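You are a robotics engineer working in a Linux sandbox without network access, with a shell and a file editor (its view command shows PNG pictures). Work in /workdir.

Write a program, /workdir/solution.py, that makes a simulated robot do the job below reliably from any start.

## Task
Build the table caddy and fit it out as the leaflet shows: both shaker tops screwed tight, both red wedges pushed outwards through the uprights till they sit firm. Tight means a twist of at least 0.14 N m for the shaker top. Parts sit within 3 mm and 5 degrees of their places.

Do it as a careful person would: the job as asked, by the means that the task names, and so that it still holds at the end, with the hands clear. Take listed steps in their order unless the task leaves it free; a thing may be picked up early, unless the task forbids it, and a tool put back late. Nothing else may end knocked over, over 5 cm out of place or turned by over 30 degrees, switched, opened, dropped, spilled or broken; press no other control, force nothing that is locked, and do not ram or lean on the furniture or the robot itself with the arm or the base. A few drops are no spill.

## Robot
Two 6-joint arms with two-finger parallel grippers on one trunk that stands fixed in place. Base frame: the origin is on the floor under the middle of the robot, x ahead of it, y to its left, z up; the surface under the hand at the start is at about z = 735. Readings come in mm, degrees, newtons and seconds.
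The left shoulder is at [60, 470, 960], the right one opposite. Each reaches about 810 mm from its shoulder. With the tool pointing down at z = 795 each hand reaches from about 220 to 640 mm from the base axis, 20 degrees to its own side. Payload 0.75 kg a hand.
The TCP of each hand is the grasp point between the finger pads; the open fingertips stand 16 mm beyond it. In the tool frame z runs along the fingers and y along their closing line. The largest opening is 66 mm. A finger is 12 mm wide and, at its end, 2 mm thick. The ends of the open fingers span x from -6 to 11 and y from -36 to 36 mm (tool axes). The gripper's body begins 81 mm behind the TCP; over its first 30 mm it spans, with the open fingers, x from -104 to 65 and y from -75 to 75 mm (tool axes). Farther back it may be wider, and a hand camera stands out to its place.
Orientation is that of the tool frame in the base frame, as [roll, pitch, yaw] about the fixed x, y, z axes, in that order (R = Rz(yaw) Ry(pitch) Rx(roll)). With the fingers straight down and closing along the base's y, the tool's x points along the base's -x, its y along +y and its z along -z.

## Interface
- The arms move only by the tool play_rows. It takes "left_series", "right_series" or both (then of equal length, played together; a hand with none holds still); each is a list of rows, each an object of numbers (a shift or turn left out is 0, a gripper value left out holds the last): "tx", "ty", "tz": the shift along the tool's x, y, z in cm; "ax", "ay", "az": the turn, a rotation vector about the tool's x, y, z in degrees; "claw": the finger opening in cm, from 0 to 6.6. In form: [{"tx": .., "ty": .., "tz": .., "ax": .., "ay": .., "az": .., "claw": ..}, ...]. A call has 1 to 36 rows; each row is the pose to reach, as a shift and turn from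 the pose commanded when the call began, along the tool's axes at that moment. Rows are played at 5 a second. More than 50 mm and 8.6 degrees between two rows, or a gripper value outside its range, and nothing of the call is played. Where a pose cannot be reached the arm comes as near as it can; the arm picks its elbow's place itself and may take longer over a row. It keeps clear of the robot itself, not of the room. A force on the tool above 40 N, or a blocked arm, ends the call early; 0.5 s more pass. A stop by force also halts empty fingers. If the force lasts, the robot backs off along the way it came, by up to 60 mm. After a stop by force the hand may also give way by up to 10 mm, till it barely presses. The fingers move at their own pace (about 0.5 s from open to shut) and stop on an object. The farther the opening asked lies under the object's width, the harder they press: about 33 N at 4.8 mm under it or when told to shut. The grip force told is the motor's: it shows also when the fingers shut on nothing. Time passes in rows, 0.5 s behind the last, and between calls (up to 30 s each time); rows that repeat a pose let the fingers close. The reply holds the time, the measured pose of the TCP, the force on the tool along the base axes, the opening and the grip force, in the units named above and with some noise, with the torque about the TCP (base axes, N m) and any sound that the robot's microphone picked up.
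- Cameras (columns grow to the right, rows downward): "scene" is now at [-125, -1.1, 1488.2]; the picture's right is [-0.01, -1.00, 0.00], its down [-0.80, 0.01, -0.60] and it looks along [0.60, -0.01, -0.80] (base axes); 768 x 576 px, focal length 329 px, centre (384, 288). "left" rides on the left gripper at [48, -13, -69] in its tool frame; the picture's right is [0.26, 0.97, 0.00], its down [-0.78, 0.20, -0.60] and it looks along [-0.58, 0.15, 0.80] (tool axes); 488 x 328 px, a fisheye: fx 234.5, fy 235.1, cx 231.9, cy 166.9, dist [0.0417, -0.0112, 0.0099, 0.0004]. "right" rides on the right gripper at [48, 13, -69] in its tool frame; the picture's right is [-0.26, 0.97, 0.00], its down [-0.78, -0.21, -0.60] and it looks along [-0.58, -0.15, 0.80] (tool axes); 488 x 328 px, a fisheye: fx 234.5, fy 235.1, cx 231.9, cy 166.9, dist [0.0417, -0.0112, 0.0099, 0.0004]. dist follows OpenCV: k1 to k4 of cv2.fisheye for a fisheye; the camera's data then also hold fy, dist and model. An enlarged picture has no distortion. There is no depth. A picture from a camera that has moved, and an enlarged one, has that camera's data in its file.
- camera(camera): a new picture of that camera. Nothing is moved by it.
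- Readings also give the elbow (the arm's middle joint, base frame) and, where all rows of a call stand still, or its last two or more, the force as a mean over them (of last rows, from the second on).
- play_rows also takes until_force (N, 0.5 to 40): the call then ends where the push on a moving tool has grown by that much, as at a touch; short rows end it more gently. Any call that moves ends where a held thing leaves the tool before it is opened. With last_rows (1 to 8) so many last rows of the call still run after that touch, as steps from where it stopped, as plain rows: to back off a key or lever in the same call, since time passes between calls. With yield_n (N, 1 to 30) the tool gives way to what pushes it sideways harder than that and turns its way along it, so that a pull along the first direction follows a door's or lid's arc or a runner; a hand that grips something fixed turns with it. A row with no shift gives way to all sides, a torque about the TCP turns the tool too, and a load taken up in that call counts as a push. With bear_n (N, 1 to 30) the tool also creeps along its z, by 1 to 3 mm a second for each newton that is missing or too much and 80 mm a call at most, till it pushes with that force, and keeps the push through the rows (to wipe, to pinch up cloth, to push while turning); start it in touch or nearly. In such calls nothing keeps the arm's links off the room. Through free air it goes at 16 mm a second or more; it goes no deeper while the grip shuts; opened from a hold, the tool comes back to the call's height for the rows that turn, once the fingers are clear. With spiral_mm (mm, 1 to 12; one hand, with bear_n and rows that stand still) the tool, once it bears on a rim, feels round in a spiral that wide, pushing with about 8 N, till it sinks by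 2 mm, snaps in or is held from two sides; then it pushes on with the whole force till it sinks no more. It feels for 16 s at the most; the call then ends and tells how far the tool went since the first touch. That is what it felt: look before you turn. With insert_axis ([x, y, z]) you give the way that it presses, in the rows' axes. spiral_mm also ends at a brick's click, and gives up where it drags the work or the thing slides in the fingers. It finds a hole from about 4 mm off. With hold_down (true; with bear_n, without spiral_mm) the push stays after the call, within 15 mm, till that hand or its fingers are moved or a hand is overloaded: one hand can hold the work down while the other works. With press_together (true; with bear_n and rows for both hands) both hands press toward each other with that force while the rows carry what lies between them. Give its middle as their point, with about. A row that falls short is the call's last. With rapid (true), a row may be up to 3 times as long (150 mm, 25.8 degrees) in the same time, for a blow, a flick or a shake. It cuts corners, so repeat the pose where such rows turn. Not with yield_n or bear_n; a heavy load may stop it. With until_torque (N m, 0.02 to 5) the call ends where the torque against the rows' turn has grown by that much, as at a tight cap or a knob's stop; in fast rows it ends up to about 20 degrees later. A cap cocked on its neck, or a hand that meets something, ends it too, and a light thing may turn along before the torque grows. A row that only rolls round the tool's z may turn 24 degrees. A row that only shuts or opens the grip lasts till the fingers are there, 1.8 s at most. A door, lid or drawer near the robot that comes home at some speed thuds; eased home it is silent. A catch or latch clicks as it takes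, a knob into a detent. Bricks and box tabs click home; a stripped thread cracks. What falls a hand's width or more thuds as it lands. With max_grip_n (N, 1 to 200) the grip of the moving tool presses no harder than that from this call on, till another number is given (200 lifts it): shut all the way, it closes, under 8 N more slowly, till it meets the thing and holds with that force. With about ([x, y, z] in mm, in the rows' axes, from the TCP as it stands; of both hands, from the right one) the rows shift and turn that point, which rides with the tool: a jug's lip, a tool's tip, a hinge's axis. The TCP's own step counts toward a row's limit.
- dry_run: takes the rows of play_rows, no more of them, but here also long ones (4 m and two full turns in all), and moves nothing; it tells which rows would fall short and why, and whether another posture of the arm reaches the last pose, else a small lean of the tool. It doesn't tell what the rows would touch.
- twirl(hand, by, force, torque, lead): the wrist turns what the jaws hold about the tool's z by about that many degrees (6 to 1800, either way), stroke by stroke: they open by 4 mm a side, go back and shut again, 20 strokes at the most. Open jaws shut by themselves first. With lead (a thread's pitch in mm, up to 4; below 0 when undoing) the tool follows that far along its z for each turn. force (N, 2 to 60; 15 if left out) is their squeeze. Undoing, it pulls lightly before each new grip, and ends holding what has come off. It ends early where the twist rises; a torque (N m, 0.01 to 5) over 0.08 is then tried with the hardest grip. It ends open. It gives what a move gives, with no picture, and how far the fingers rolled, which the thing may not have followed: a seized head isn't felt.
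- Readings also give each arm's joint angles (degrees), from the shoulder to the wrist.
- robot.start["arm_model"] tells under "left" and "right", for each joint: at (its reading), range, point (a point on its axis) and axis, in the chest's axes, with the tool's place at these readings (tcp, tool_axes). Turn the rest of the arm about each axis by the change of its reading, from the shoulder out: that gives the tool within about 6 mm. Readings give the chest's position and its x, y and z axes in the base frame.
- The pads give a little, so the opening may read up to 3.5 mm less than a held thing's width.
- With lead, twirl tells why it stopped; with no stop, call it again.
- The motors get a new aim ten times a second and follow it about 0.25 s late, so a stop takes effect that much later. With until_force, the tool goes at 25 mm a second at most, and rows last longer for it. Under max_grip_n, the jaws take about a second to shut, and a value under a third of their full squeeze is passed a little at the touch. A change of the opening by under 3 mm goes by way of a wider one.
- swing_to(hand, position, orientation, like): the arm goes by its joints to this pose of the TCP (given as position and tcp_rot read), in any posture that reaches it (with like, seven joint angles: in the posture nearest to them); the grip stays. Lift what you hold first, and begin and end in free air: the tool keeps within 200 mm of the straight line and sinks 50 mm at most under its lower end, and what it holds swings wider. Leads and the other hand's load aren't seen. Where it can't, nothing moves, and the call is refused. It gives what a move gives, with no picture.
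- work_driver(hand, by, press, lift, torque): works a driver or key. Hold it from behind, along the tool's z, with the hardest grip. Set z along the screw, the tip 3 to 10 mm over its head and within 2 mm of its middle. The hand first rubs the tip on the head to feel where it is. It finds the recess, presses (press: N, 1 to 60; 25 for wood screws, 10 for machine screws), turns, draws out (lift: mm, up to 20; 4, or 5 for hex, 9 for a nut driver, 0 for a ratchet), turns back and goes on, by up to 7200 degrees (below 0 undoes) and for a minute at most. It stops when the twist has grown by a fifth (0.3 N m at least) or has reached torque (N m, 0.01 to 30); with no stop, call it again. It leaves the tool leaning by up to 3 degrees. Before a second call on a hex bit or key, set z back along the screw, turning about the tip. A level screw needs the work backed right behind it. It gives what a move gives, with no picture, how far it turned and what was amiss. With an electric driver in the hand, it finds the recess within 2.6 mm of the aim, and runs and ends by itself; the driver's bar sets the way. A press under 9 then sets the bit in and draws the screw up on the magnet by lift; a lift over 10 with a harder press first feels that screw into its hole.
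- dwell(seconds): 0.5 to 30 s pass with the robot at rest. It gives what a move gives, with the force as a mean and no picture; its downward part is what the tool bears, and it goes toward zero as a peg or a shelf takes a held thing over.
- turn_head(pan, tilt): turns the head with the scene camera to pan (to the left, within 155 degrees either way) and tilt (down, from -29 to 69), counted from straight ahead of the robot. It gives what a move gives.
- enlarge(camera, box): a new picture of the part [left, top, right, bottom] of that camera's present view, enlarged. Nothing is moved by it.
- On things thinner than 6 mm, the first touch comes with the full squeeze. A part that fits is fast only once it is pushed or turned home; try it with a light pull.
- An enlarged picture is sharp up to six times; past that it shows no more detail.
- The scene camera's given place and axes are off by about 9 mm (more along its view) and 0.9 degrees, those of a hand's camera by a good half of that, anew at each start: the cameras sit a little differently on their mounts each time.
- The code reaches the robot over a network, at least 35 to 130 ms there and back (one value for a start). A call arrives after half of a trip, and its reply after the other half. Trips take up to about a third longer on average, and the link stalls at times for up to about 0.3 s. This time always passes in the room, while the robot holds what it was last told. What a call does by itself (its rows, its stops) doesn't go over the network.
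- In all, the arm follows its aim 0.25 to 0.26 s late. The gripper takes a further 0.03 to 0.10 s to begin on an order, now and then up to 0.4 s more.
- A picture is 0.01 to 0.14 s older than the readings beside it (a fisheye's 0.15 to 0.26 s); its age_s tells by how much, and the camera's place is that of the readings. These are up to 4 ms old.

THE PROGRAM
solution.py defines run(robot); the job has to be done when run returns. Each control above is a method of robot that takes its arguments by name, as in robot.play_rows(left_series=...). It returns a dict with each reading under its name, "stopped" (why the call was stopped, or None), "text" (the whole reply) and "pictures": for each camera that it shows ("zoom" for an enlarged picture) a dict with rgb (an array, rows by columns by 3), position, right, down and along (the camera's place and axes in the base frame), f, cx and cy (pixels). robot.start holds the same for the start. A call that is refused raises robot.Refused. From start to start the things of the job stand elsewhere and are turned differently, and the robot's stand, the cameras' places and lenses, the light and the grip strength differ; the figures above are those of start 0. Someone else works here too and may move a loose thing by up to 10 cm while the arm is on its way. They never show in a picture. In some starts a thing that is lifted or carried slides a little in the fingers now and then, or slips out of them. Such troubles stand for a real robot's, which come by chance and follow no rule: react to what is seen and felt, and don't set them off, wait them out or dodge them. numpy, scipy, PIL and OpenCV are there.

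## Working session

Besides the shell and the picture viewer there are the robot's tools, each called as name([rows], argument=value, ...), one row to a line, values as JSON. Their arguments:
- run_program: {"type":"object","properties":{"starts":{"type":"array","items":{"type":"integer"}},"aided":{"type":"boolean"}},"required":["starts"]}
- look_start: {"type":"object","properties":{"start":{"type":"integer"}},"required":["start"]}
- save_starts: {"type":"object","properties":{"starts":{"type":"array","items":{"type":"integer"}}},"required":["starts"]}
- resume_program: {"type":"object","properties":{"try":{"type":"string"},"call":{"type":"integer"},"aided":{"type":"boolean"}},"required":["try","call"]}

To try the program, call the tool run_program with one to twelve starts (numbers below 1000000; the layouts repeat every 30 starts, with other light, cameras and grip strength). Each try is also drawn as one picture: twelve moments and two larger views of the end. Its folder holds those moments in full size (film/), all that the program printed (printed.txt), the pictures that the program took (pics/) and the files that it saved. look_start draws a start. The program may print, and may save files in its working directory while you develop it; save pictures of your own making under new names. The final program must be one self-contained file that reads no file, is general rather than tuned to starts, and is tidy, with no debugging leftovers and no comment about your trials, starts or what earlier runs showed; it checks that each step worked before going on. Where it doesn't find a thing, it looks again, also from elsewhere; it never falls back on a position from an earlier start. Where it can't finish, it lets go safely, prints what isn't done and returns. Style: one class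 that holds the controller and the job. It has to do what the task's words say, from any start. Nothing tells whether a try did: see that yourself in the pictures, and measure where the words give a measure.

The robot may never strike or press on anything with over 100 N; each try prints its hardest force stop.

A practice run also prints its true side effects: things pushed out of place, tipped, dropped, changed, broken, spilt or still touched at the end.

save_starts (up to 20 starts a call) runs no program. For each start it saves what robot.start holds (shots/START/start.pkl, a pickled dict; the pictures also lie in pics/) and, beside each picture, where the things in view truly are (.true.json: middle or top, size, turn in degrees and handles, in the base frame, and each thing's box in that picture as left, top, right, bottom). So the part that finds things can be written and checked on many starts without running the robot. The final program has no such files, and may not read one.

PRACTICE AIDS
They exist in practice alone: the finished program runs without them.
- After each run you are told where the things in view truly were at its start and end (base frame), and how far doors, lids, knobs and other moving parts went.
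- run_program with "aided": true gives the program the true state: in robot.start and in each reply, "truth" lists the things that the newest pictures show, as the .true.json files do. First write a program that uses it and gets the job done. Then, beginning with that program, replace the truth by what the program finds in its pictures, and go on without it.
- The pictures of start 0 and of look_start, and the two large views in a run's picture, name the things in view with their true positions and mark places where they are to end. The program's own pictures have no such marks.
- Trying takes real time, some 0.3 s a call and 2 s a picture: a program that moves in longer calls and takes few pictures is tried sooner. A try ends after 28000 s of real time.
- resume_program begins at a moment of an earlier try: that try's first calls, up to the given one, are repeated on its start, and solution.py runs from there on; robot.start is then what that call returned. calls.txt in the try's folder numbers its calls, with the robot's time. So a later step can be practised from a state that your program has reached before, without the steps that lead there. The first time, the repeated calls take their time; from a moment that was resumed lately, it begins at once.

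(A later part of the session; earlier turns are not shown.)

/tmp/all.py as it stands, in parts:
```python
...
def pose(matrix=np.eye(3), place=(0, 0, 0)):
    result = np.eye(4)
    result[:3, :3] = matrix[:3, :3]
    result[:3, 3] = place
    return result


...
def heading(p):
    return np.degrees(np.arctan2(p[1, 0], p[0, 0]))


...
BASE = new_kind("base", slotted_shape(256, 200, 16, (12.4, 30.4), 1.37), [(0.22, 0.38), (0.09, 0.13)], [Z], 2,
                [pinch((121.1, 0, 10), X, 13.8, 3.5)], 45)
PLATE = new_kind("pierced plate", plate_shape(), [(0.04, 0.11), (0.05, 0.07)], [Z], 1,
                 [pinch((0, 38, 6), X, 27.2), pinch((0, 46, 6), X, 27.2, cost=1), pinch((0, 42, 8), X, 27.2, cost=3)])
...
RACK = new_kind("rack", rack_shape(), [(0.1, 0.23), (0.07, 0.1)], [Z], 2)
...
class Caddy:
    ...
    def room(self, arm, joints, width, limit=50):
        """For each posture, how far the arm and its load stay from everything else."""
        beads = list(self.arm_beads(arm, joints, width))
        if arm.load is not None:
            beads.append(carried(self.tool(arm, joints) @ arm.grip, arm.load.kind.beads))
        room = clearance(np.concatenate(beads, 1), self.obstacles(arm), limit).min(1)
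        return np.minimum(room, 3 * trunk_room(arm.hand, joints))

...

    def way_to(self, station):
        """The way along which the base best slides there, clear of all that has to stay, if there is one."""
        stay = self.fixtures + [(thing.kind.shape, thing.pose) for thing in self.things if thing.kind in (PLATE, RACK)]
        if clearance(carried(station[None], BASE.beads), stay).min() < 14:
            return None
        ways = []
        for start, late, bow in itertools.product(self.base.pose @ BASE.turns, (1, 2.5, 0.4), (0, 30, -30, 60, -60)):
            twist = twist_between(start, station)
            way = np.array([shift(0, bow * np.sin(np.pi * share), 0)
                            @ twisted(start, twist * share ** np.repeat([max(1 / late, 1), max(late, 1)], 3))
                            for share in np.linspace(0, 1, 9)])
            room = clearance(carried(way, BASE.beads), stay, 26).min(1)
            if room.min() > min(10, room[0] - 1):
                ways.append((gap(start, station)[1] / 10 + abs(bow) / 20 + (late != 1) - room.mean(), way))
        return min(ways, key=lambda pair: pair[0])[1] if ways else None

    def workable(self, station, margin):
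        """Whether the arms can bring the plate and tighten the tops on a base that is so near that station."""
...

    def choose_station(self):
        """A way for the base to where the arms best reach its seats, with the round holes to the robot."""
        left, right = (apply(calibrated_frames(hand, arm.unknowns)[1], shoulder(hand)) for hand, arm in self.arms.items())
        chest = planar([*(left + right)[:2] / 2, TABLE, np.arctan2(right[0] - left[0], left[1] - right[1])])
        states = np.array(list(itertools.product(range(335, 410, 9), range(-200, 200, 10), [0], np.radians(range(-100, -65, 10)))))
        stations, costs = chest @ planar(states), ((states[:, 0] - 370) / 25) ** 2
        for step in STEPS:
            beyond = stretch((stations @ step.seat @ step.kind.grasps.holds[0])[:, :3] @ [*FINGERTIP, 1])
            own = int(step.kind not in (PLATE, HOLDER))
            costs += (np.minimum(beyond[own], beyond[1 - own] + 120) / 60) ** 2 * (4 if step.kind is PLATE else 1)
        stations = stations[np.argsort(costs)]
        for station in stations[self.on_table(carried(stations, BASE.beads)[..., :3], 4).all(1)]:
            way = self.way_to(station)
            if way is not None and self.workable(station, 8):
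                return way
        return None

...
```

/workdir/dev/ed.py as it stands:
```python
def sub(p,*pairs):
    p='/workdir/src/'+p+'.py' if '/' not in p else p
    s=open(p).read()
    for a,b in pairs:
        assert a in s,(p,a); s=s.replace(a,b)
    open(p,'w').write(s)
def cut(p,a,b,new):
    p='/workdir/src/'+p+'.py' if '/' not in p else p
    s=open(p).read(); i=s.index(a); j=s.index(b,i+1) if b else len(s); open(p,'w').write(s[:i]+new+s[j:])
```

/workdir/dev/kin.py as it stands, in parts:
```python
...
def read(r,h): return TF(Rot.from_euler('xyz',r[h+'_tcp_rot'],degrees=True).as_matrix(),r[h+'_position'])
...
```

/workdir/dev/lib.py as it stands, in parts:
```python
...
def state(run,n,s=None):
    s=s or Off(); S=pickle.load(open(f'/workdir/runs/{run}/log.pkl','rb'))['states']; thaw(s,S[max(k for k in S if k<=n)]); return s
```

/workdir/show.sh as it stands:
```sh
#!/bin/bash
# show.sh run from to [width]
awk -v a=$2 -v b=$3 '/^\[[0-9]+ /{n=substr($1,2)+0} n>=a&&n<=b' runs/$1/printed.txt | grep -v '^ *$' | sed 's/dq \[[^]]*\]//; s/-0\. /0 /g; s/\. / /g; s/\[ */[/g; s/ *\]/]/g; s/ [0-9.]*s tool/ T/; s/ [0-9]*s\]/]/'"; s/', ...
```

```bash
cd /workdir && cat src/g_control.py; cat src/f_find.py
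```

```text
# ---------------------------------------------------------------- the job

FRICTION = np.radians([0.13, 0.78, 0.34, 0.09, 0.14, 0.12])
LEVERS = np.array([550, 550, 380, 200, 200, 60])
LIFT = 30
PARKING = {hand: shift(300, 700 * side, 1080) @ DOWN for hand, side in SIDE.items()}
FIXED = np.zeros((6, 0))
IN_HAND = spread([2.5, 0.7, 2.5], [1.5, 3.5, 1.5])
SLIDING = np.array([0.6, 0, 0.6, 0.3, 1, 0.3])
SEAT_PULL = np.array([0.2, 0.2, 0.6, 0.5, 0.5, 0.1])
LEVELS = (0, 16, 54)
FIXES, PATIENCE = 7, 6
SCREW_OPENING, STROKE = 51, 75
TIGHT_TWIST, FULL_TWIST = 0.24, 0.36  # N m as read, well over the 0.14 asked and the joints' friction
FIRM = 2.0  # N on a wedge's head


def new_arm(hand):
    """Each joint is aimed past its goal by its bias, and by its friction in the way that it last went."""
    return Record(hand=hand, joints=None, width=FULL_OPENING, command=None, plan=None, load=None, grip=None,
                  bias=np.zeros(6), way=np.zeros(6),
                  unknowns=np.zeros(18), covariance=np.eye(18), fixes=[], trim=np.eye(4), mount=None)


def new_thing(kind, place=None):
    """A part that is built in has a step and a seat on the base; fast tells that it is screwed or wedged."""
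    return Record(identity=object(), kind=kind, pose=place, step=None, seat=None, fast=False)


def first_level(thing):
    """The height at which a thing is laid out: the plate is on battens, the uprights are in their rack."""
    return TABLE + 16 * (thing.kind is PLATE) + RACK_SOCKETS[0][2, 3] * (thing.kind is UPRIGHT)


def loose_doubt(thing, mm):
    """The doubt of a part's pose; one that lies flat on the table can only slide and turn."""
    kind = thing.kind
    degrees = np.degrees(0.6 * mm / kind.shape.radius)
    spin = 0 if kind.symmetry > 4 and abs(thing.pose[2, 2]) > 0.9 else degrees
    if any(norm((thing.pose[2] - rest[2] - [0, 0, 0, TABLE]) * [50, 50, 50, 1]) < 2.5 for rest in kind.rests):
        return spread([mm, mm, 0.2], [0.1, 0.1, spin])
    return spread([mm, mm, mm / 2], [degrees / 2, degrees / 2, spin])


def leaning_doubt(thing, eye, degrees):
    """The doubt of a part that was seen from that eye, but may be nearer or farther and lean by so much."""
    depth = 12 * np.r_[unit(centre_of(thing) - eye), 0, 0, 0]
    return np.c_[spread([2, 2, 0], [degrees, degrees, 0 if thing.kind.symmetry > 4 and lean(thing.pose) < 25 else degrees]), depth]


def centre_of(thing):
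    return apply(thing.pose, thing.kind.shape.centre)


def foot_of(thing):
    return apply(thing.pose, thing.kind.shape.corners)[:, 2].min()


def stretch(points):
    """For each arm, how far these points lie beyond the easy reach of an upright tool."""
    return np.array([np.maximum(norm(points + 210 * Z - shoulder(hand)) - 560, 0) for hand in SIDE])


class Caddy:
    """The controller and the job. A step that goes wrong raises RuntimeError and is tried again."""

    def __init__(self, robot):
        self.robot, self.troubles = robot, (RuntimeError, robot.Refused)
        self.arms = {hand: new_arm(hand) for hand in SIDE}
        self.table, self.base = new_thing(BENCH, shift(560, 0, TABLE)), new_thing(BASE)
        self.things, self.missing = [], [self.base, new_thing(RACK)] + [new_thing(step.kind) for step in STEPS]
        self.fixtures, self.reserved, self.station = [(TRUNK, np.eye(4))], [], None
        self.scene, self.lenses, self.grey = None, {}, {}
        self.surveyed = self.base_near = self.inspected = False
        self.tries, self.head_turns = Counter(), itertools.cycle([(0, 48), (-12, 52), (10, 44)])
        self.random = np.random.default_rng(0)
        self.note(robot.start)

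    # ------------------------------------------------------------ moving

    def note(self, reply):
        """Takes over the readings; the finely read position sharpens the joint angles."""
        self.reply = reply
        for hand, arm in self.arms.items():
            side = SIDE[hand]
            joints = np.radians(np.delete(reply[f"{hand}_joint angles"], 2)) * [-side, 1, 1, -side, 1, -side]
            read = pose(Rotation.from_euler("xyz", reply[f"{hand}_tcp_rot"], degrees=True).as_matrix(),
                        reply[f"{hand}_position"])
            tool, slope = forward(hand, joints)
            weighted = slope.T * np.repeat([1e2, 1e6], 3)
            arm.joints = joints + np.linalg.solve(weighted @ slope + 1e6 * np.eye(6),
                                                  weighted @ twist_between(tool, read))
            arm.width = reply[f"{hand}_gripper_width"]
            if arm.load is not None:
                arm.load.pose = self.tool(arm) @ arm.grip

    def tool(self, arm, joints=None):
        zeros, foot, flange = calibrated_frames(arm.hand, arm.unknowns)
        return foot @ links(arm.hand, (arm.joints if joints is None else joints) + zeros)[-1] @ flange @ arm.trim

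    def solve(self, arm, tools):
        zeros, foot, flange = calibrated_frames(arm.hand, arm.unknowns)
        return backward(arm.hand, inverse(foot) @ tools @ inverse(flange @ arm.trim)) - zeros

    def swing(self, arm, joints):
        """Goes to a posture by an absolute command, from which later rows can be counted."""
        arm.command = forward(arm.hand, joints + droop(arm.hand, joints))[0]
        side = SIDE[arm.hand]
        self.note(self.robot.swing_to(
            hand=arm.hand, position=arm.command[:3, 3].tolist(),
            orientation=Rotation.from_matrix(arm.command[:3, :3]).as_euler("xyz", degrees=True).tolist(),
            like=np.insert(np.degrees(joints) * [-side, 1, 1, -side, 1, -side], 2, 0).tolist()))

    def take_command(self, arm):
        """After a call that ended early the commanded pose is unknown, so it is set anew."""
        if arm.command is None:
            with suppress(self.robot.Refused):
                self.swing(arm, arm.joints)

    def play(self, arm, commands, opening=None):
        """Plays the commanded poses, one to a row; tells whether all were played in full."""
        for first in range(0, len(commands), 36):
            batch = np.array(commands[first:first + 36])
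            rows = [dict(zip(("tx", "ty", "tz", "ax", "ay", "az"),
                             [*(step[:3, 3] / 10).tolist(), *np.degrees(rotation_vector(step)).tolist()]))
                    for step in inverse(arm.command) @ batch]
            if opening is not None:
                rows[0]["claw"] = float(np.clip(opening / 10, 0, 6.6))
            self.note(self.robot.play_rows(**{f"{arm.hand}_series": rows}))
            arm.command = batch[-1]
            if self.reply["stopped"] or "out of reach" in self.reply["text"]:
                arm.command = None
                return False
        return True

    def drive(self, arm, path, opening=None, free=True, forces=(0, 0, 0)):
        """Follows postures, aiming past each for weight and friction. Free moves teach the bias."""
        self.take_command(arm)
        last, commands = arm.joints, []
        for joints, force in zip(path, np.broadcast_to(forces, (len(path), 3))):
            moving = np.abs(joints - last) * LEVERS > 0.35
            arm.way, last = np.where(moving, np.sign(joints - last), arm.way), np.where(moving, joints, last)
            commands.append(forward(arm.hand, joints + droop(arm.hand, joints, force) + arm.bias + arm.way * FRICTION)[0])
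        if self.play(arm, commands + commands[-1:], opening):
            arm.bias += 0.15 * free * np.clip(path[-1] - arm.joints, -0.01, 0.01)
        elif self.reply["stopped"] or gap(self.tool(arm), self.tool(arm, path[-1]))[0] > 12:
            raise RuntimeError(f"the {arm.hand} arm stopped: {self.reply['stopped'] or 'out of reach'}")

    def paced(self, arm, path, stride):
        """Picks rows from a dense path, easing in and out, at most about stride mm apart."""
        tools = self.tool(arm, path)
        steps = np.max([norm(np.diff(tools[:, :3, 3], axis=0)) / stride,
                        norm(rotation_vector(np.linalg.inv(tools[:-1]) @ tools[1:])) / np.radians(6),
                        np.abs(np.diff(path, axis=0)).max(1) / np.radians(8)], axis=0)
        done = np.r_[0, np.cumsum(steps + 1e-9)]
        count = int(done[-1]) + 4 if done[-1] > 1 else 2
        speeds = np.minimum(np.minimum(np.arange(1, count + 1), np.arange(count, 0, -1)), 4)
        marks = np.cumsum(speeds) / speeds.sum() * done[-1]
        return np.array([np.interp(marks, done, column) for column in path.T]).T

    def line(self, arm, goal):
        start = self.tool(arm)
        twist = twist_between(start, goal)
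        path = self.solve(arm, np.array([twisted(start, share * twist) for share in np.linspace(0, 1, 16)]))
        if leeway(path).min() < min(-6, leeway(arm.joints) - 1) or np.abs(np.diff(path, axis=0)).max() > 0.4:
            raise RuntimeError(f"a straight move is out of the {arm.hand} arm's reach")
        return path

    def glide(self, arm, goal, stride=14, opening=None, free=True):
        self.drive(arm, self.paced(arm, self.line(arm, goal), stride), opening, free)

    def settle(self, arm, goal, point=FINGERTIP, within=0.9):
        """Glides to the goal and corrects until the given point of the tool is there."""
        self.glide(arm, goal)
        joints, lead = self.solve(arm, goal), 0
        for _ in range(4):
            if norm((apply(goal, point) - apply(self.tool(arm), point)) * [1, 1, 0.5]) < within:
                break
            miss = joints - arm.joints
            lead = np.where(miss * arm.way > 0, lead + 0.55 * miss, 0)
            self.drive(arm, [joints + lead] * 2, free=False)

    def set_opening(self, arm, opening):
        for _ in range(2):
            self.take_command(arm)
            if self.play(arm, [arm.command] * 3, opening):
                break

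    # ------------------------------------------------------------ keeping clear

    def arm_bodies(self, arm):
        zeros, foot, _ = calibrated_frames(arm.hand, arm.unknowns)
        chain, tool = links(arm.hand, arm.joints + zeros), self.tool(arm)
        return ([(FINGERS[side], tool @ shift(0, side * arm.width / 2, 0)) for side in FINGERS]
                + [(HAND[arm.hand], tool), (FOREARM_SHAPE, foot @ chain[3]), (UPPER_ARM_SHAPE, foot @ chain[1])])

    def bodies(self, *but):
        return self.fixtures + [(thing.kind.shape, thing.pose) for thing in self.things if thing not in but]

    def other(self, arm):
        return next(other for other in self.arms.values() if other is not arm)

    def obstacles(self, arm):
        other = self.other(arm)
        return (self.bodies(arm.load) + [(BENCH.shape, self.table.pose), (JAWS, self.tool(other))]
                + self.arm_bodies(other)[2:])

    def arm_beads(self, arm, joints, width):
        """Beads of the fingers and of the rest of the arm, for each posture."""
        zeros, foot, _ = calibrated_frames(arm.hand, arm.unknowns)
        fingers, hand = gripper_beads(arm.hand, self.tool(arm, joints), width)
        forearm = carried(foot @ links(arm.hand, joints + zeros)[3], FOREARM_BEADS)
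        return fingers, np.concatenate([hand, forearm], 1)

    def room(self, arm, joints, width, limit=50):
        """For each posture, how far the arm and its load stay from everything else."""
        beads = list(self.arm_beads(arm, joints, width))
        if arm.load is not None:
            beads.append(carried(self.tool(arm, joints) @ arm.grip, arm.load.kind.beads))
        room = clearance(np.concatenate(beads, 1), self.obstacles(arm), limit).min(1)
        return np.minimum(room, 3 * trunk_room(arm.hand, joints))

    def way_out(self, arm, joints, width, margin):
        """Small steps from a posture up and away from what is near."""
        steps = [joints]
        while len(steps) < 16:
            twists = self.random.standard_normal((60, 6)) @ spread(7, 3) + [0, 0, 5, 0, 0, 0]
            tools = np.array([twisted(self.tool(arm, steps[-1]), twist) for twist in twists])
            joints = self.solve(arm, tools)
            room = self.room(arm, joints, width, margin + 14)
            best = np.argmax(room + 0.15 * twists[:, 2] + 0.3 * np.minimum(leeway(joints), 10) - 99 * (leeway(joints) < 0))
            steps.append(joints[best])
            if room[best] > margin + 12:
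                break
        return steps[1:]

    def waypoints(self, arm, goal):
        """Postures above the direct way to the goal posture."""
        between = self.tool(arm, np.linspace(arm.joints, goal, 5))
        inward = unit((shoulder(arm.hand) - between[:, :3, 3]) * [1, 1, 0])
        return self.solve(arm, np.array([
            twisted(tool, np.r_[up * Z + back * way, slant * np.cross(Z, way)]) for tool, way in zip(between, inward)
            for up in (0, 45, 100, 160, 230) for back, slant in ((0, 0), (0, 0.3), (70, 0), (150, 0.2))]))

    def route(self, arm, goal, width, margin):
        """A short, dense path to the goal posture that keeps the margin, except near its ends."""
        nodes = np.vstack([*[self.way_out(arm, end, width, margin) for end in (arm.joints, goal)], self.waypoints(arm, goal)])
        nodes = np.vstack([arm.joints, goal, nodes[leeway(nodes) > 0]])
        room, ends = self.room(arm, nodes[:2], width), self.tool(arm, nodes[:2])[:, :3, 3]

        def free(joints):
            from_ends = norm(self.tool(arm, joints)[:, None, :3, 3] - ends)
            return self.room(arm, joints, width, margin + 1) > np.minimum(margin, (room - 2 + 0.1 * from_ends).min(1))

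        nodes = nodes[free(nodes)]
        places = self.tool(arm, nodes)[:, :3, 3]
        lengths = norm(places[:, None] - places) + 60 * np.abs(nodes[:, None] - nodes).max(2)
        queue, paths = [(0.0, 0.0, 0, 0)], {}
        while queue and 1 not in paths:
            _, cost, before, node = heapq.heappop(queue)
            leg = np.linspace(nodes[before], nodes[node], int(lengths[before, node] / 12) + 2)
            if node not in paths and free(leg[::4]).all() and free(leg).all():
                paths[node] = np.vstack([paths[before], leg]) if paths else leg
                for after, length in enumerate(lengths[node] + cost + 30):
                    heapq.heappush(queue, (length + 1.6 * lengths[after, 1], length, node, after))
        return paths.get(1)

    def travel(self, arm, goal, opening=None, margin=24):
        arm.trim = np.eye(4)
        if leeway(self.solve(arm, goal)) < -5:
            raise RuntimeError(f"the {arm.hand} arm's goal is out of reach")
        for share in (1, 0.8, 0.6, 0.4, 0.3):
            path = self.route(arm, self.solve(arm, goal), max(arm.width, opening or 0), share * margin)
            if path is not None:
                self.drive(arm, self.paced(arm, path, 24 if arm.load is not None else 36), opening)
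                return
        raise RuntimeError(f"the {arm.hand} arm finds no free way")

    def park(self, *arms):
        for arm in arms:
            if gap(self.tool(arm), PARKING[arm.hand])[0] > 60:
                self.travel(arm, PARKING[arm.hand])
# ---------------------------------------------------------------- finding parts

def silhouettes(view, camera, bodies):
    """Which pixels the (shape, pose) pairs cover."""
    mask = np.zeros(view.size[::-1], np.uint8)
    for shape, place in bodies:
        for hull in shape.hulls:
            ahead = local(camera, apply(place, hull))
            if (ahead[:, 2] > 8).sum() > 2:
                pixels = np.clip(project(view, ahead[ahead[:, 2] > 8]), -9000, 9000)
                cv2.fillConvexPoly(mask, cv2.convexHull(np.rint(pixels).astype(np.int32)), 1)
    return mask > 0


def likeness(view, kind):
    """For each pixel, from 0 to 1, how well it has the colour of that kind of part; glare bleaches a colour."""
    misses = np.clip(kind.colour[0], view.tint, view.tint + 0.11 * view.glare) - kind.colour[0]
    return 1 / (1 + ((misses / kind.colour[1]) ** 2).sum(2) ** 2)


def colour_share(view, camera, kind, place, blockers):
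    """How well the part's visible pixels have its colour."""
    shown = silhouettes(view, camera, [(kind.shape, place)]) & ~silhouettes(view, camera, blockers)
    return likeness(view, kind)[shown].sum() / (shown.sum() + 1)


def planar(states):
    """Poses from rows of x, y, z and the turn about z."""
    states = np.asarray(states, float)
    poses = np.zeros(states.shape[:-1] + (4, 4)) + np.eye(4)
    poses[..., 0, 0] = poses[..., 1, 1] = np.cos(states[..., 3])
    poses[..., 1, 0] = np.sin(states[..., 3])
    poses[..., 0, 1] = -poses[..., 1, 0]
    poses[..., :3, 3] = states[..., :3]
    return poses


def on_level(view, camera, pixels, z):
    """The points at that height which the pixels of an undistorted picture show."""
    rays = np.c_[(pixels - view.centre) / view.focal, np.ones(len(pixels))] @ camera[:3, :3].T
    return camera[:3, 3] + rays * ((z - camera[2, 3]) / np.minimum(rays[:, 2:], -1e-3))


def outlines_round(shape, rest, across, above, random, sides=16):
    """A sample of the visible edges (points, and points further along) from each side."""
    samples = []
    for angle in np.arange(sides) * 2 * np.pi / sides:
        points, directions, weights = outline(shape, local(rest, [across * np.cos(angle), across * np.sin(angle), above]))
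        chosen = random.choice(len(points), 120, p=weights ** 3 / (weights ** 3).sum())
        samples.append(apply(rest, np.vstack([points[chosen], points[chosen] + directions[chosen]])))
    return np.array(samples)


def propose(view, camera, kind, rest, known, level, allowed):
    """(score, pose) pairs at which a part lying so explains a patch of its colour and its edges."""
    random, radius = np.random.default_rng(0), kind.shape.radius
    like, middle, eye = likeness(view, kind), apply(rest, kind.shape.centre), camera[:3, 3]
    patches = cv2.erode(((like > 0.55) & ~known).astype(np.uint8), np.ones((3, 3)))
    seeds = on_level(view, camera, np.argwhere(patches)[:, ::-1], level + middle[2])
    seeds = seeds[allowed(seeds)]
    seeds = seeds[np.unique(np.rint(seeds[:, :2] * 5 / radius) @ [1, 1e4], return_index=True)[1]]
    if not len(seeds):
        return []
    body = apply(rest, random.choice(kind.beads[:, :3], 60)) - middle
    half = np.abs(body).max(0)
    body = middle + np.vstack([body * (1 - np.minimum(2 / half, 0.5)), body * (1.08 + 5 / half)])
    inside, outside = np.where(known, 0.5, like), np.where(known, 0.6, like)
    sight = np.median(eye - seeds, axis=0)
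    edges = outlines_round(kind.shape, rest, norm(sight[:2]), sight[2], random)

    def scores(states, blur=None):
        poses = inverse(camera) @ planar(states)
        pixels = project(view, carried(poses, body))
        shown = in_picture(view, pixels, 0)
        u, v = np.moveaxis(np.clip(np.rint(pixels), 0, view.size - 1).astype(int), -1, 0)
        score = (np.where(shown, inside[v, u], 0.4)[:, :60].mean(1)
                 - 0.6 * np.where(shown, outside[v, u], 0.6)[:, 60:].mean(1))
        if blur:
            bearing = np.arctan2(eye[1] - states[:, 1], eye[0] - states[:, 0]) - states[:, 3]
            seen = edges[np.rint(bearing / (2 * np.pi) * len(edges)).astype(int) % len(edges)]
            pixels, further = np.split(project(view, seen @ poses[:, :3, :3].swapaxes(1, 2) + poses[:, None, :3, 3]), 2, 1)
            scale = max(1.5, blur * view.focal[0] / norm(sight))
            score = 0.6 * score + edge_nearness(view, pixels, (further - pixels)[..., ::-1] * [1, -1], scale).mean(1)
        return score

    states = np.c_[random.choice(seeds[:, :2], 2500), np.full(2500, level), random.uniform(-np.pi, np.pi, 2500)]
    score = scores(states)
    states = states[np.argsort(-score)[:min(500, 1 + (score > 0.15).sum())]]
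    score = scores(states, 0.08 * radius)
    for stage, size in enumerate(0.22 * 0.68 ** np.arange(9)):
        states = states[np.argsort(-score)[:50 - 4 * stage]]
        steps = random.standard_normal((len(states), 14, 4)) * size * [radius, radius, 0, 1.5]
        steps[:, 0] = 0
        tried = states[:, None] + steps
        score = scores(tried.reshape(-1, 4), 0.35 * size * radius).reshape(len(states), -1)
        states, score = tried[np.arange(len(states)), score.argmax(1)], score.max(1)
    found = []
    for k in np.argsort(-score):
        place = planar(states[k]) @ rest
        if score[k] > 0.45 and not any(alike(kind, place, other, 0.3 * radius, 15) for _, other in found):
            found.append((score[k], place))
    return found


def nearest_turn(kind, place, like):
    """Of the poses in which the part looks the same, the one turned most like the given one."""
    twins = place @ kind.turns
    return twins[np.einsum("nij,ij->n", twins[:, :3, :3], like[:3, :3]).argmax()]


def misfit(kind, first, second):
    """Distance of the centres and angle in degrees between two poses of a part."""
    distance = norm(apply(first, kind.shape.centre) - apply(second, kind.shape.centre))
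    if kind.symmetry > 4:
        return distance, lean(inverse(first) @ second)
    return distance, gap(nearest_turn(kind, first, second), second)[1]


def alike(kind, first, second, mm, degrees):
    distance, angle = misfit(kind, first, second)
    return distance < mm and angle < degrees
```

```bash
cd /workdir && cat > /tmp/e1.py <<'EOF'
exec(open('dev/ed.py').read())
sub('j_job',
('''    def way_to(self, station):
        """The way along which the base best slides there, clear of all that has to stay, if there is one."""''',
'''    def way_to(self, station, margin):
        """The way along which the base best slides there, clear of all that has to stay, if there is one."""'''),
("stay).min() < 14:","stay).min() < max(2 * margin - 2, 4):"),
("room.min() > min(10, room[0] - 1):","room.min() > min(10, room[0] - 1, room[-1] - 1):"),
("    def choose_station(self):","    def choose_station(self, margin):"),
("range(335, 410, 9), range(-200, 200, 10), [0], np.radians(range(-100, -65, 10)))))","range(335, 410, 9), range(-200, 200, margin + 2), [0],\n                                                 np.radians(range(-100, -65, 10 if margin > 5 else 5)))))"),
("""            way = self.way_to(station)
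            if way is not None and self.workable(station, 8):
""","""            way = self.way_to(station, margin)
            if way is not None and self.workable(station, margin) and self.workable(station, 0):
"""))
EOF
python3 /tmp/e1.py; cat > /tmp/t1.py <<'EOF'
exec(open('/workdir/dev/lib.py').read())
s=state('034_start33',93)
print([(t.kind.name,t.pose[:3,3].round(),round(heading(t.pose))) for t in s.things if t.kind in (BASE,PLATE,RACK)])
for m in (8,5,2):
    t=time.time(); w=s.choose_station(m); print(m, None if w is None else (w[-1][:3,3],heading(w[-1])), time.time()-t,flush=True)
EOF
export OMP_NUM_THREADS=1; timeout 550 python3 /tmp/t1.py; ./show.sh 034_start33 85 125 200
```

```text
[('pierced plate', array([510., 239., 751.]), -89), ('base', array([525., -99., 735.]), 13), ('rack', array([ 571., -340.,  735.]), -89)]
8 None 13.422545909881592
5 (array([394.92, -29.21, 735.  ]), np.float64(-94.30643355201383)) 2.5005664825439453
2 (array([394.88, -26.21, 735.  ]), np.float64(-89.30643355201381)) 2.844454050064087
[86] measure [sl] m0.90 n984 s0.5 T [-0.1 0.1 0 0 0 0] | pierced plate m0.90 n965 [-0.1 0.1 0 0.1 0 0]
[88] drive l 6 contact err [0.2 1.4 1.9 -0.1 0 0] F [-9.2, 3.5, 1.8] T [0.01, 0.25, 0.01] w 26.8
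[88] >> release left
[89] grip 45.2 w 44.8 F 0.0
[92] measure [sl] m0.90 n1464 s0.7 T [0 -0.2 -0.1 0 0 0] | pierced plate m0.90 n1444 [0.3 1.3 0 0.1 0 -0.1]
drawing the base near: there is no place to build the caddy
[92] >> recover
[92] !! there is no place to build the caddy [shift_plate]
[93] TRUTH base [526 -109 735.] -167
[93] SEEN
[94] >> place_base
[97] measure [sss] m0.96 n602 s0.3 0.0s | holder m0.96 n602 [0 0 0 0 0 0.1]
[97] measure [sss] m0.98 n492 s0.2 0.0s | holder m0.98 n492 [0 -0.1 0 0 0 0]
[97] measure [sss] m0.89 n1649 s0.4 0.1s | pierced plate m0.89 n1649 [0.1 0 -0.2 0 0 0]
[97] measure [sss] m0.95 n559 s0.3 0.0s | base m0.95 n559 [0 0 0 0 0 0.]
[97] measure [sss] m1.00 n173 s0.0 0.0s | shaker m1.00 n173 [0 0 0 0 0 -0.]
[97] measure [sss] m0.90 n343 s0.3 0.0s | shaker m0.90 n343 [0 0 0 0 0 -0.]
[97] measure [sss] m0.94 n291 s0.2 0.0s | toothpick pot m0.94 n291 [0 0 0 0 0 0.]
[97] measure [sss] m0.96 n442 s0.2 0.0s | handle bar m0.96 n442 [0 -0.2 0 0 0 0]
[97] measure [sss] m0.94 n448 s0.9 0.0s | upright m0.94 n448 [0.2 -0.1 -0.1 0 0 -0.2]
[97] measure [sss] m0.97 n233 s0.6 0.0s | upright m0.97 n233 [0.1 -0.2 0 0 0 -0.2]
[97] measure [sss] m0.96 n208 s0.2 0.0s | shaker top m0.96 n208 [0 0 0 0 0 -0.]
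[97] measure [sss] m0.95 n99 s0.1 0.0s | shaker top m0.95 n99 [0 0 0 0 0 -0.]
[97] measure [sss] m0.97 n99 s0.2 0.0s | wedge m0.97 n99 [0 0 0 0 0 -0.]
[97] measure [sss] m0.98 n122 s0.3 0.0s | wedge m0.98 n122 [-0.1 -0.1 0 0 0 0]
drawing the base near: there is no place to build the caddy
[97] >> recover
[97] !! there is no place to build the caddy [shift_plate]
[98] TRUTH base [526 -109 735.] -167
[98] SEEN
[98] >> place_base
[101] measure [sss] m0.96 n602 s0.3 0.0s | holder m0.96 n602 [0 0 0 0 0 0.1]
[101] measure [sss] m0.98 n492 s0.2 0.0s | holder m0.98 n492 [0 -0.1 0 0 0 0]
[101] measure [sss] m0.89 n1649 s0.4 0.1s | pierced plate m0.89 n1649 [0.1 0 -0.2 0 0 0]
[101] measure [sss] m0.96 n559 s0.3 0.0s | base m0.96 n559 [0 -0.1 0 0 0 0]
[101] measure [sss] m1.00 n173 s0.0 0.0s | shaker m1.00 n173 [0 0 0 0 0 0.]
[101] measure [sss] m0.89 n343 s0.2 0.0s | shaker m0.89 n343 [0 0 0 0 0 -0.]
[101] measure [sss] m0.94 n291 s0.3 0.0s | toothpick pot m0.94 n291 [0 0 0 0 0 -0.]
[101] measure [sss] m0.96 n442 s0.2 0.0s | handle bar m0.96 n442 [0 -0.2 0 0 0 0]
[101] measure [sss] m0.94 n448 s0.9 0.0s | upright m0.94 n448 [0.2 -0.1 -0.1 0 0 -0.2]
[101] measure [sss] m0.96 n233 s0.6 0.0s | upright m0.96 n233 [0.1 -0.2 0 0 0 -0.2]
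[101] measure [sss] m0.96 n208 s0.2 0.0s | shaker top m0.96 n208 [0 0 0 0 0 0.]
[101] measure [sss] m0.95 n99 s0.1 0.0s | shaker top m0.95 n99 [0 0 0 0 0 -0.]
[101] measure [sss] m0.97 n99 s0.2 0.0s | wedge m0.97 n99 [0 0 0 0 0 -0.]
[101] measure [sss] m0.98 n122 s0.3 0.0s | wedge m0.98 n122 [-0.1 -0.1 0 0 0 0]
drawing the base near: there is no place to build the caddy
[101] >> recover
[101] !! there is no place to build the caddy [shift_plate]
[102] TRUTH base [526 -109 735.] -167
[102] SEEN
[102] >> place_base
[105] measure [sss] m0.96 n602 s0.3 0.1s | holder m0.96 n602 [0 0 0 0 0 0.1]
[105] measure [sss] m0.97 n492 s0.1 0.1s | holder m0.97 n492 [0 -0.1 0 0 0 0]
[105] measure [sss] m0.89 n1649 s0.4 0.4s | pierced plate m0.89 n1649 [0.1 0 -0.2 0 0 0]
[105] measure [sss] m0.95 n559 s0.3 0.1s | base m0.95 n559 [0 0 0 0 0 0.]
[105] measure [sss] m1.00 n173 s0.0 0.1s | shaker m1.00 n173 [0 0 0 0 0 -0.]
[105] measure [sss] m0.90 n343 s0.2 0.1s | shaker m0.90 n343 [0 0 0 0 0 -0.]
[105] measure [sss] m0.94 n291 s0.2 0.1s | toothpick pot m0.94 n291 [0 0 0 0 0 -0.]
[105] measure [sss] m0.96 n442 s0.2 0.1s | handle bar m0.96 n442 [0 -0.2 0 0 0 0]
[105] measure [sss] m0.94 n448 s0.9 0.1s | upright m0.94 n448 [0.2 -0.1 -0.1 0 0 -0.3]
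[105] measure [sss] m0.96 n233 s0.6 0.0s | upright m0.96 n233 [0.1 -0.2 0 0 0 -0.2]
[105] measure [sss] m0.96 n208 s0.2 0.0s | shaker top m0.96 n208 [0 0 0 0 0 0.]
[105] measure [sss] m0.95 n98 s0.1 0.0s | shaker top m0.95 n98 [-0.1 0 0 0 0 0]
[105] measure [sss] m0.97 n99 s0.2 0.1s | wedge m0.97 n99 [0 0 0 0 0 -0.]
[105] measure [sss] m0.98 n122 s0.3 0.1s | wedge m0.98 n122 [-0.1 -0.1 0 0 0 0]
drawing the base near: there is no place to build the caddy
[105] >> recover
[105] !! there is no place to build the caddy [shift_plate]
[106] TRUTH base [526 -109 735.] -167
[106] SEEN
[106] >> place_base
[109] measure [sss] m0.96 n602 s0.3 0.1s | holder m0.96 n602 [0 0 0 0 0 0.1]
[109] measure [sss] m0.98 n492 s0.1 0.1s | holder m0.98 n492 [0 -0.1 0 0 0 0]
[109] measure [sss] m0.89 n1649 s0.4 0.5s | pierced plate m0.89 n1649 [0.1 0 -0.2 0 0 0]
[109] measure [sss] m0.96 n559 s0.3 0.1s | base m0.96 n559 [0 -0.1 0 0 0 0]
[109] measure [sss] m1.00 n173 s0.0 0.1s | shaker m1.00 n173 [0 0 0 0 0 0.]
[109] measure [sss] m0.90 n343 s0.3 0.1s | shaker m0.90 n343 [0 0 0 0 0 -0.]
[109] measure [sss] m0.94 n291 s0.3 0.1s | toothpick pot m0.94 n291 [0 0 0 0 0 -0.]
[109] measure [sss] m0.96 n442 s0.2 0.1s | handle bar m0.96 n442 [0 -0.2 0 0 0 0]
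[109] measure [sss] m0.94 n448 s0.9 0.1s | upright m0.94 n448 [0.2 -0.1 -0.1 0 0 -0.2]
[109] measure [sss] m0.97 n233 s0.6 0.0s | upright m0.97 n233 [0.1 -0.2 0 0 0 -0.2]
[109] measure [sss] m0.96 n208 s0.2 0.1s | shaker top m0.96 n208 [0 0 0 0 0 0.]
[109] measure [sss] m0.95 n98 s0.1 0.0s | shaker top m0.95 n98 [-0.1 0 0 0 0 0]
[109] measure [sss] m0.97 n99 s0.2 0.0s | wedge m0.97 n99 [0 0 0 0 0 -0.]
[109] measure [sss] m0.98 n122 s0.3 0.0s | wedge m0.98 n122 [-0.1 -0.1 0 0 0 0]
drawing the base near: there is no place to build the caddy
[109] >> recover
[109] !! there is no place to build the caddy [shift_plate]
[110] TRUTH base [526 -109 735.] -167
[110] SEEN
[110] >> place_base
[113] measure [sss] m0.96 n602 s0.3 0.0s | holder m0.96 n602 [0 0 0 0 0 0.1]
[113] measure [sss] m0.97 n492 s0.2 0.0s | holder m0.97 n492 [0 -0.1 0 0 0 0]
[113] measure [sss] m0.89 n1649 s0.4 0.1s | pierced plate m0.89 n1649 [0.1 0 -0.2 0 0 0]
[113] measure [sss] m0.95 n559 s0.3 0.0s | base m0.95 n559 [0 -0.1 0 0 0 0]
[113] measure [sss] m1.00 n173 s0.0 0.0s | shaker m1.00 n173 [0 0 0 0 0 -0.]
[113] measure [sss] m0.90 n343 s0.3 0.0s | shaker m0.90 n343 [0 0 0 0 0 0.]
[113] measure [sss] m0.94 n291 s0.3 0.0s | toothpick pot m0.94 n291 [0 0 0 0 0 -0.]
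[113] measure [sss] m0.96 n442 s0.2 0.0s | handle bar m0.96 n442 [0 -0.2 0 0 0 0]
[113] measure [sss] m0.94 n448 s0.9 0.0s | upright m0.94 n448 [0.2 -0.1 -0.1 0 0 -0.2]
[113] measure [sss] m0.97 n233 s0.6 0.0s | upright m0.97 n233 [0.1 -0.2 0 0 0 -0.2]
[113] measure [sss] m0.95 n208 s0.2 0.0s | shaker top m0.95 n208 [0 0 0 0 0 -0.]
[113] measure [sss] m0.95 n99 s0.1 0.0s | shaker top m0.95 n99 [0 0 0 0 0 -0.]
[113] measure [sss] m0.97 n99 s0.2 0.0s | wedge m0.97 n99 [0 0 0 0 0 -0.]
[113] measure [sss] m0.98 n122 s0.3 0.0s | wedge m0.98 n122 [-0.1 -0.1 0 0 0 0]
drawing the base near: there is no place to build the caddy
[113] >> recover
[113] !! there is no place to build the caddy [shift_plate]
[114] TRUTH base [526 -109 735.] -167
[114] SEEN
Not done: drawing the base near, left upright, right upright, pierced plate, left holder, right holder, toothpick pot, left shaker, right shaker, left shaker top, fastening the left shaker top, right 
[115] TRUTH base [526 -109 735.] -167
[115] SEEN
[115] wall 390 robot 200
EVENTS 92 there is no place to build the caddy [shift_plate] ; 97 there is no place to build the caddy [shift_plate] ; 101 there is no place to build the caddy [shift_plate] ; 105 there is no place to
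END drawing the base near up233.5/77 up231.3/77 pl339.5/77 ho383.0/9 ho346.5/9 po230.0 sh270.9 sh305.1 to332.3 to258.1 ba265.5/78 we-213.8(379.6)/132 we+146.5(301.6)/151 wall 390<string>:16: DeprecationWarning: Pickle, copy, and deepcopy support will be removed from itertools in Python 3.14.
```

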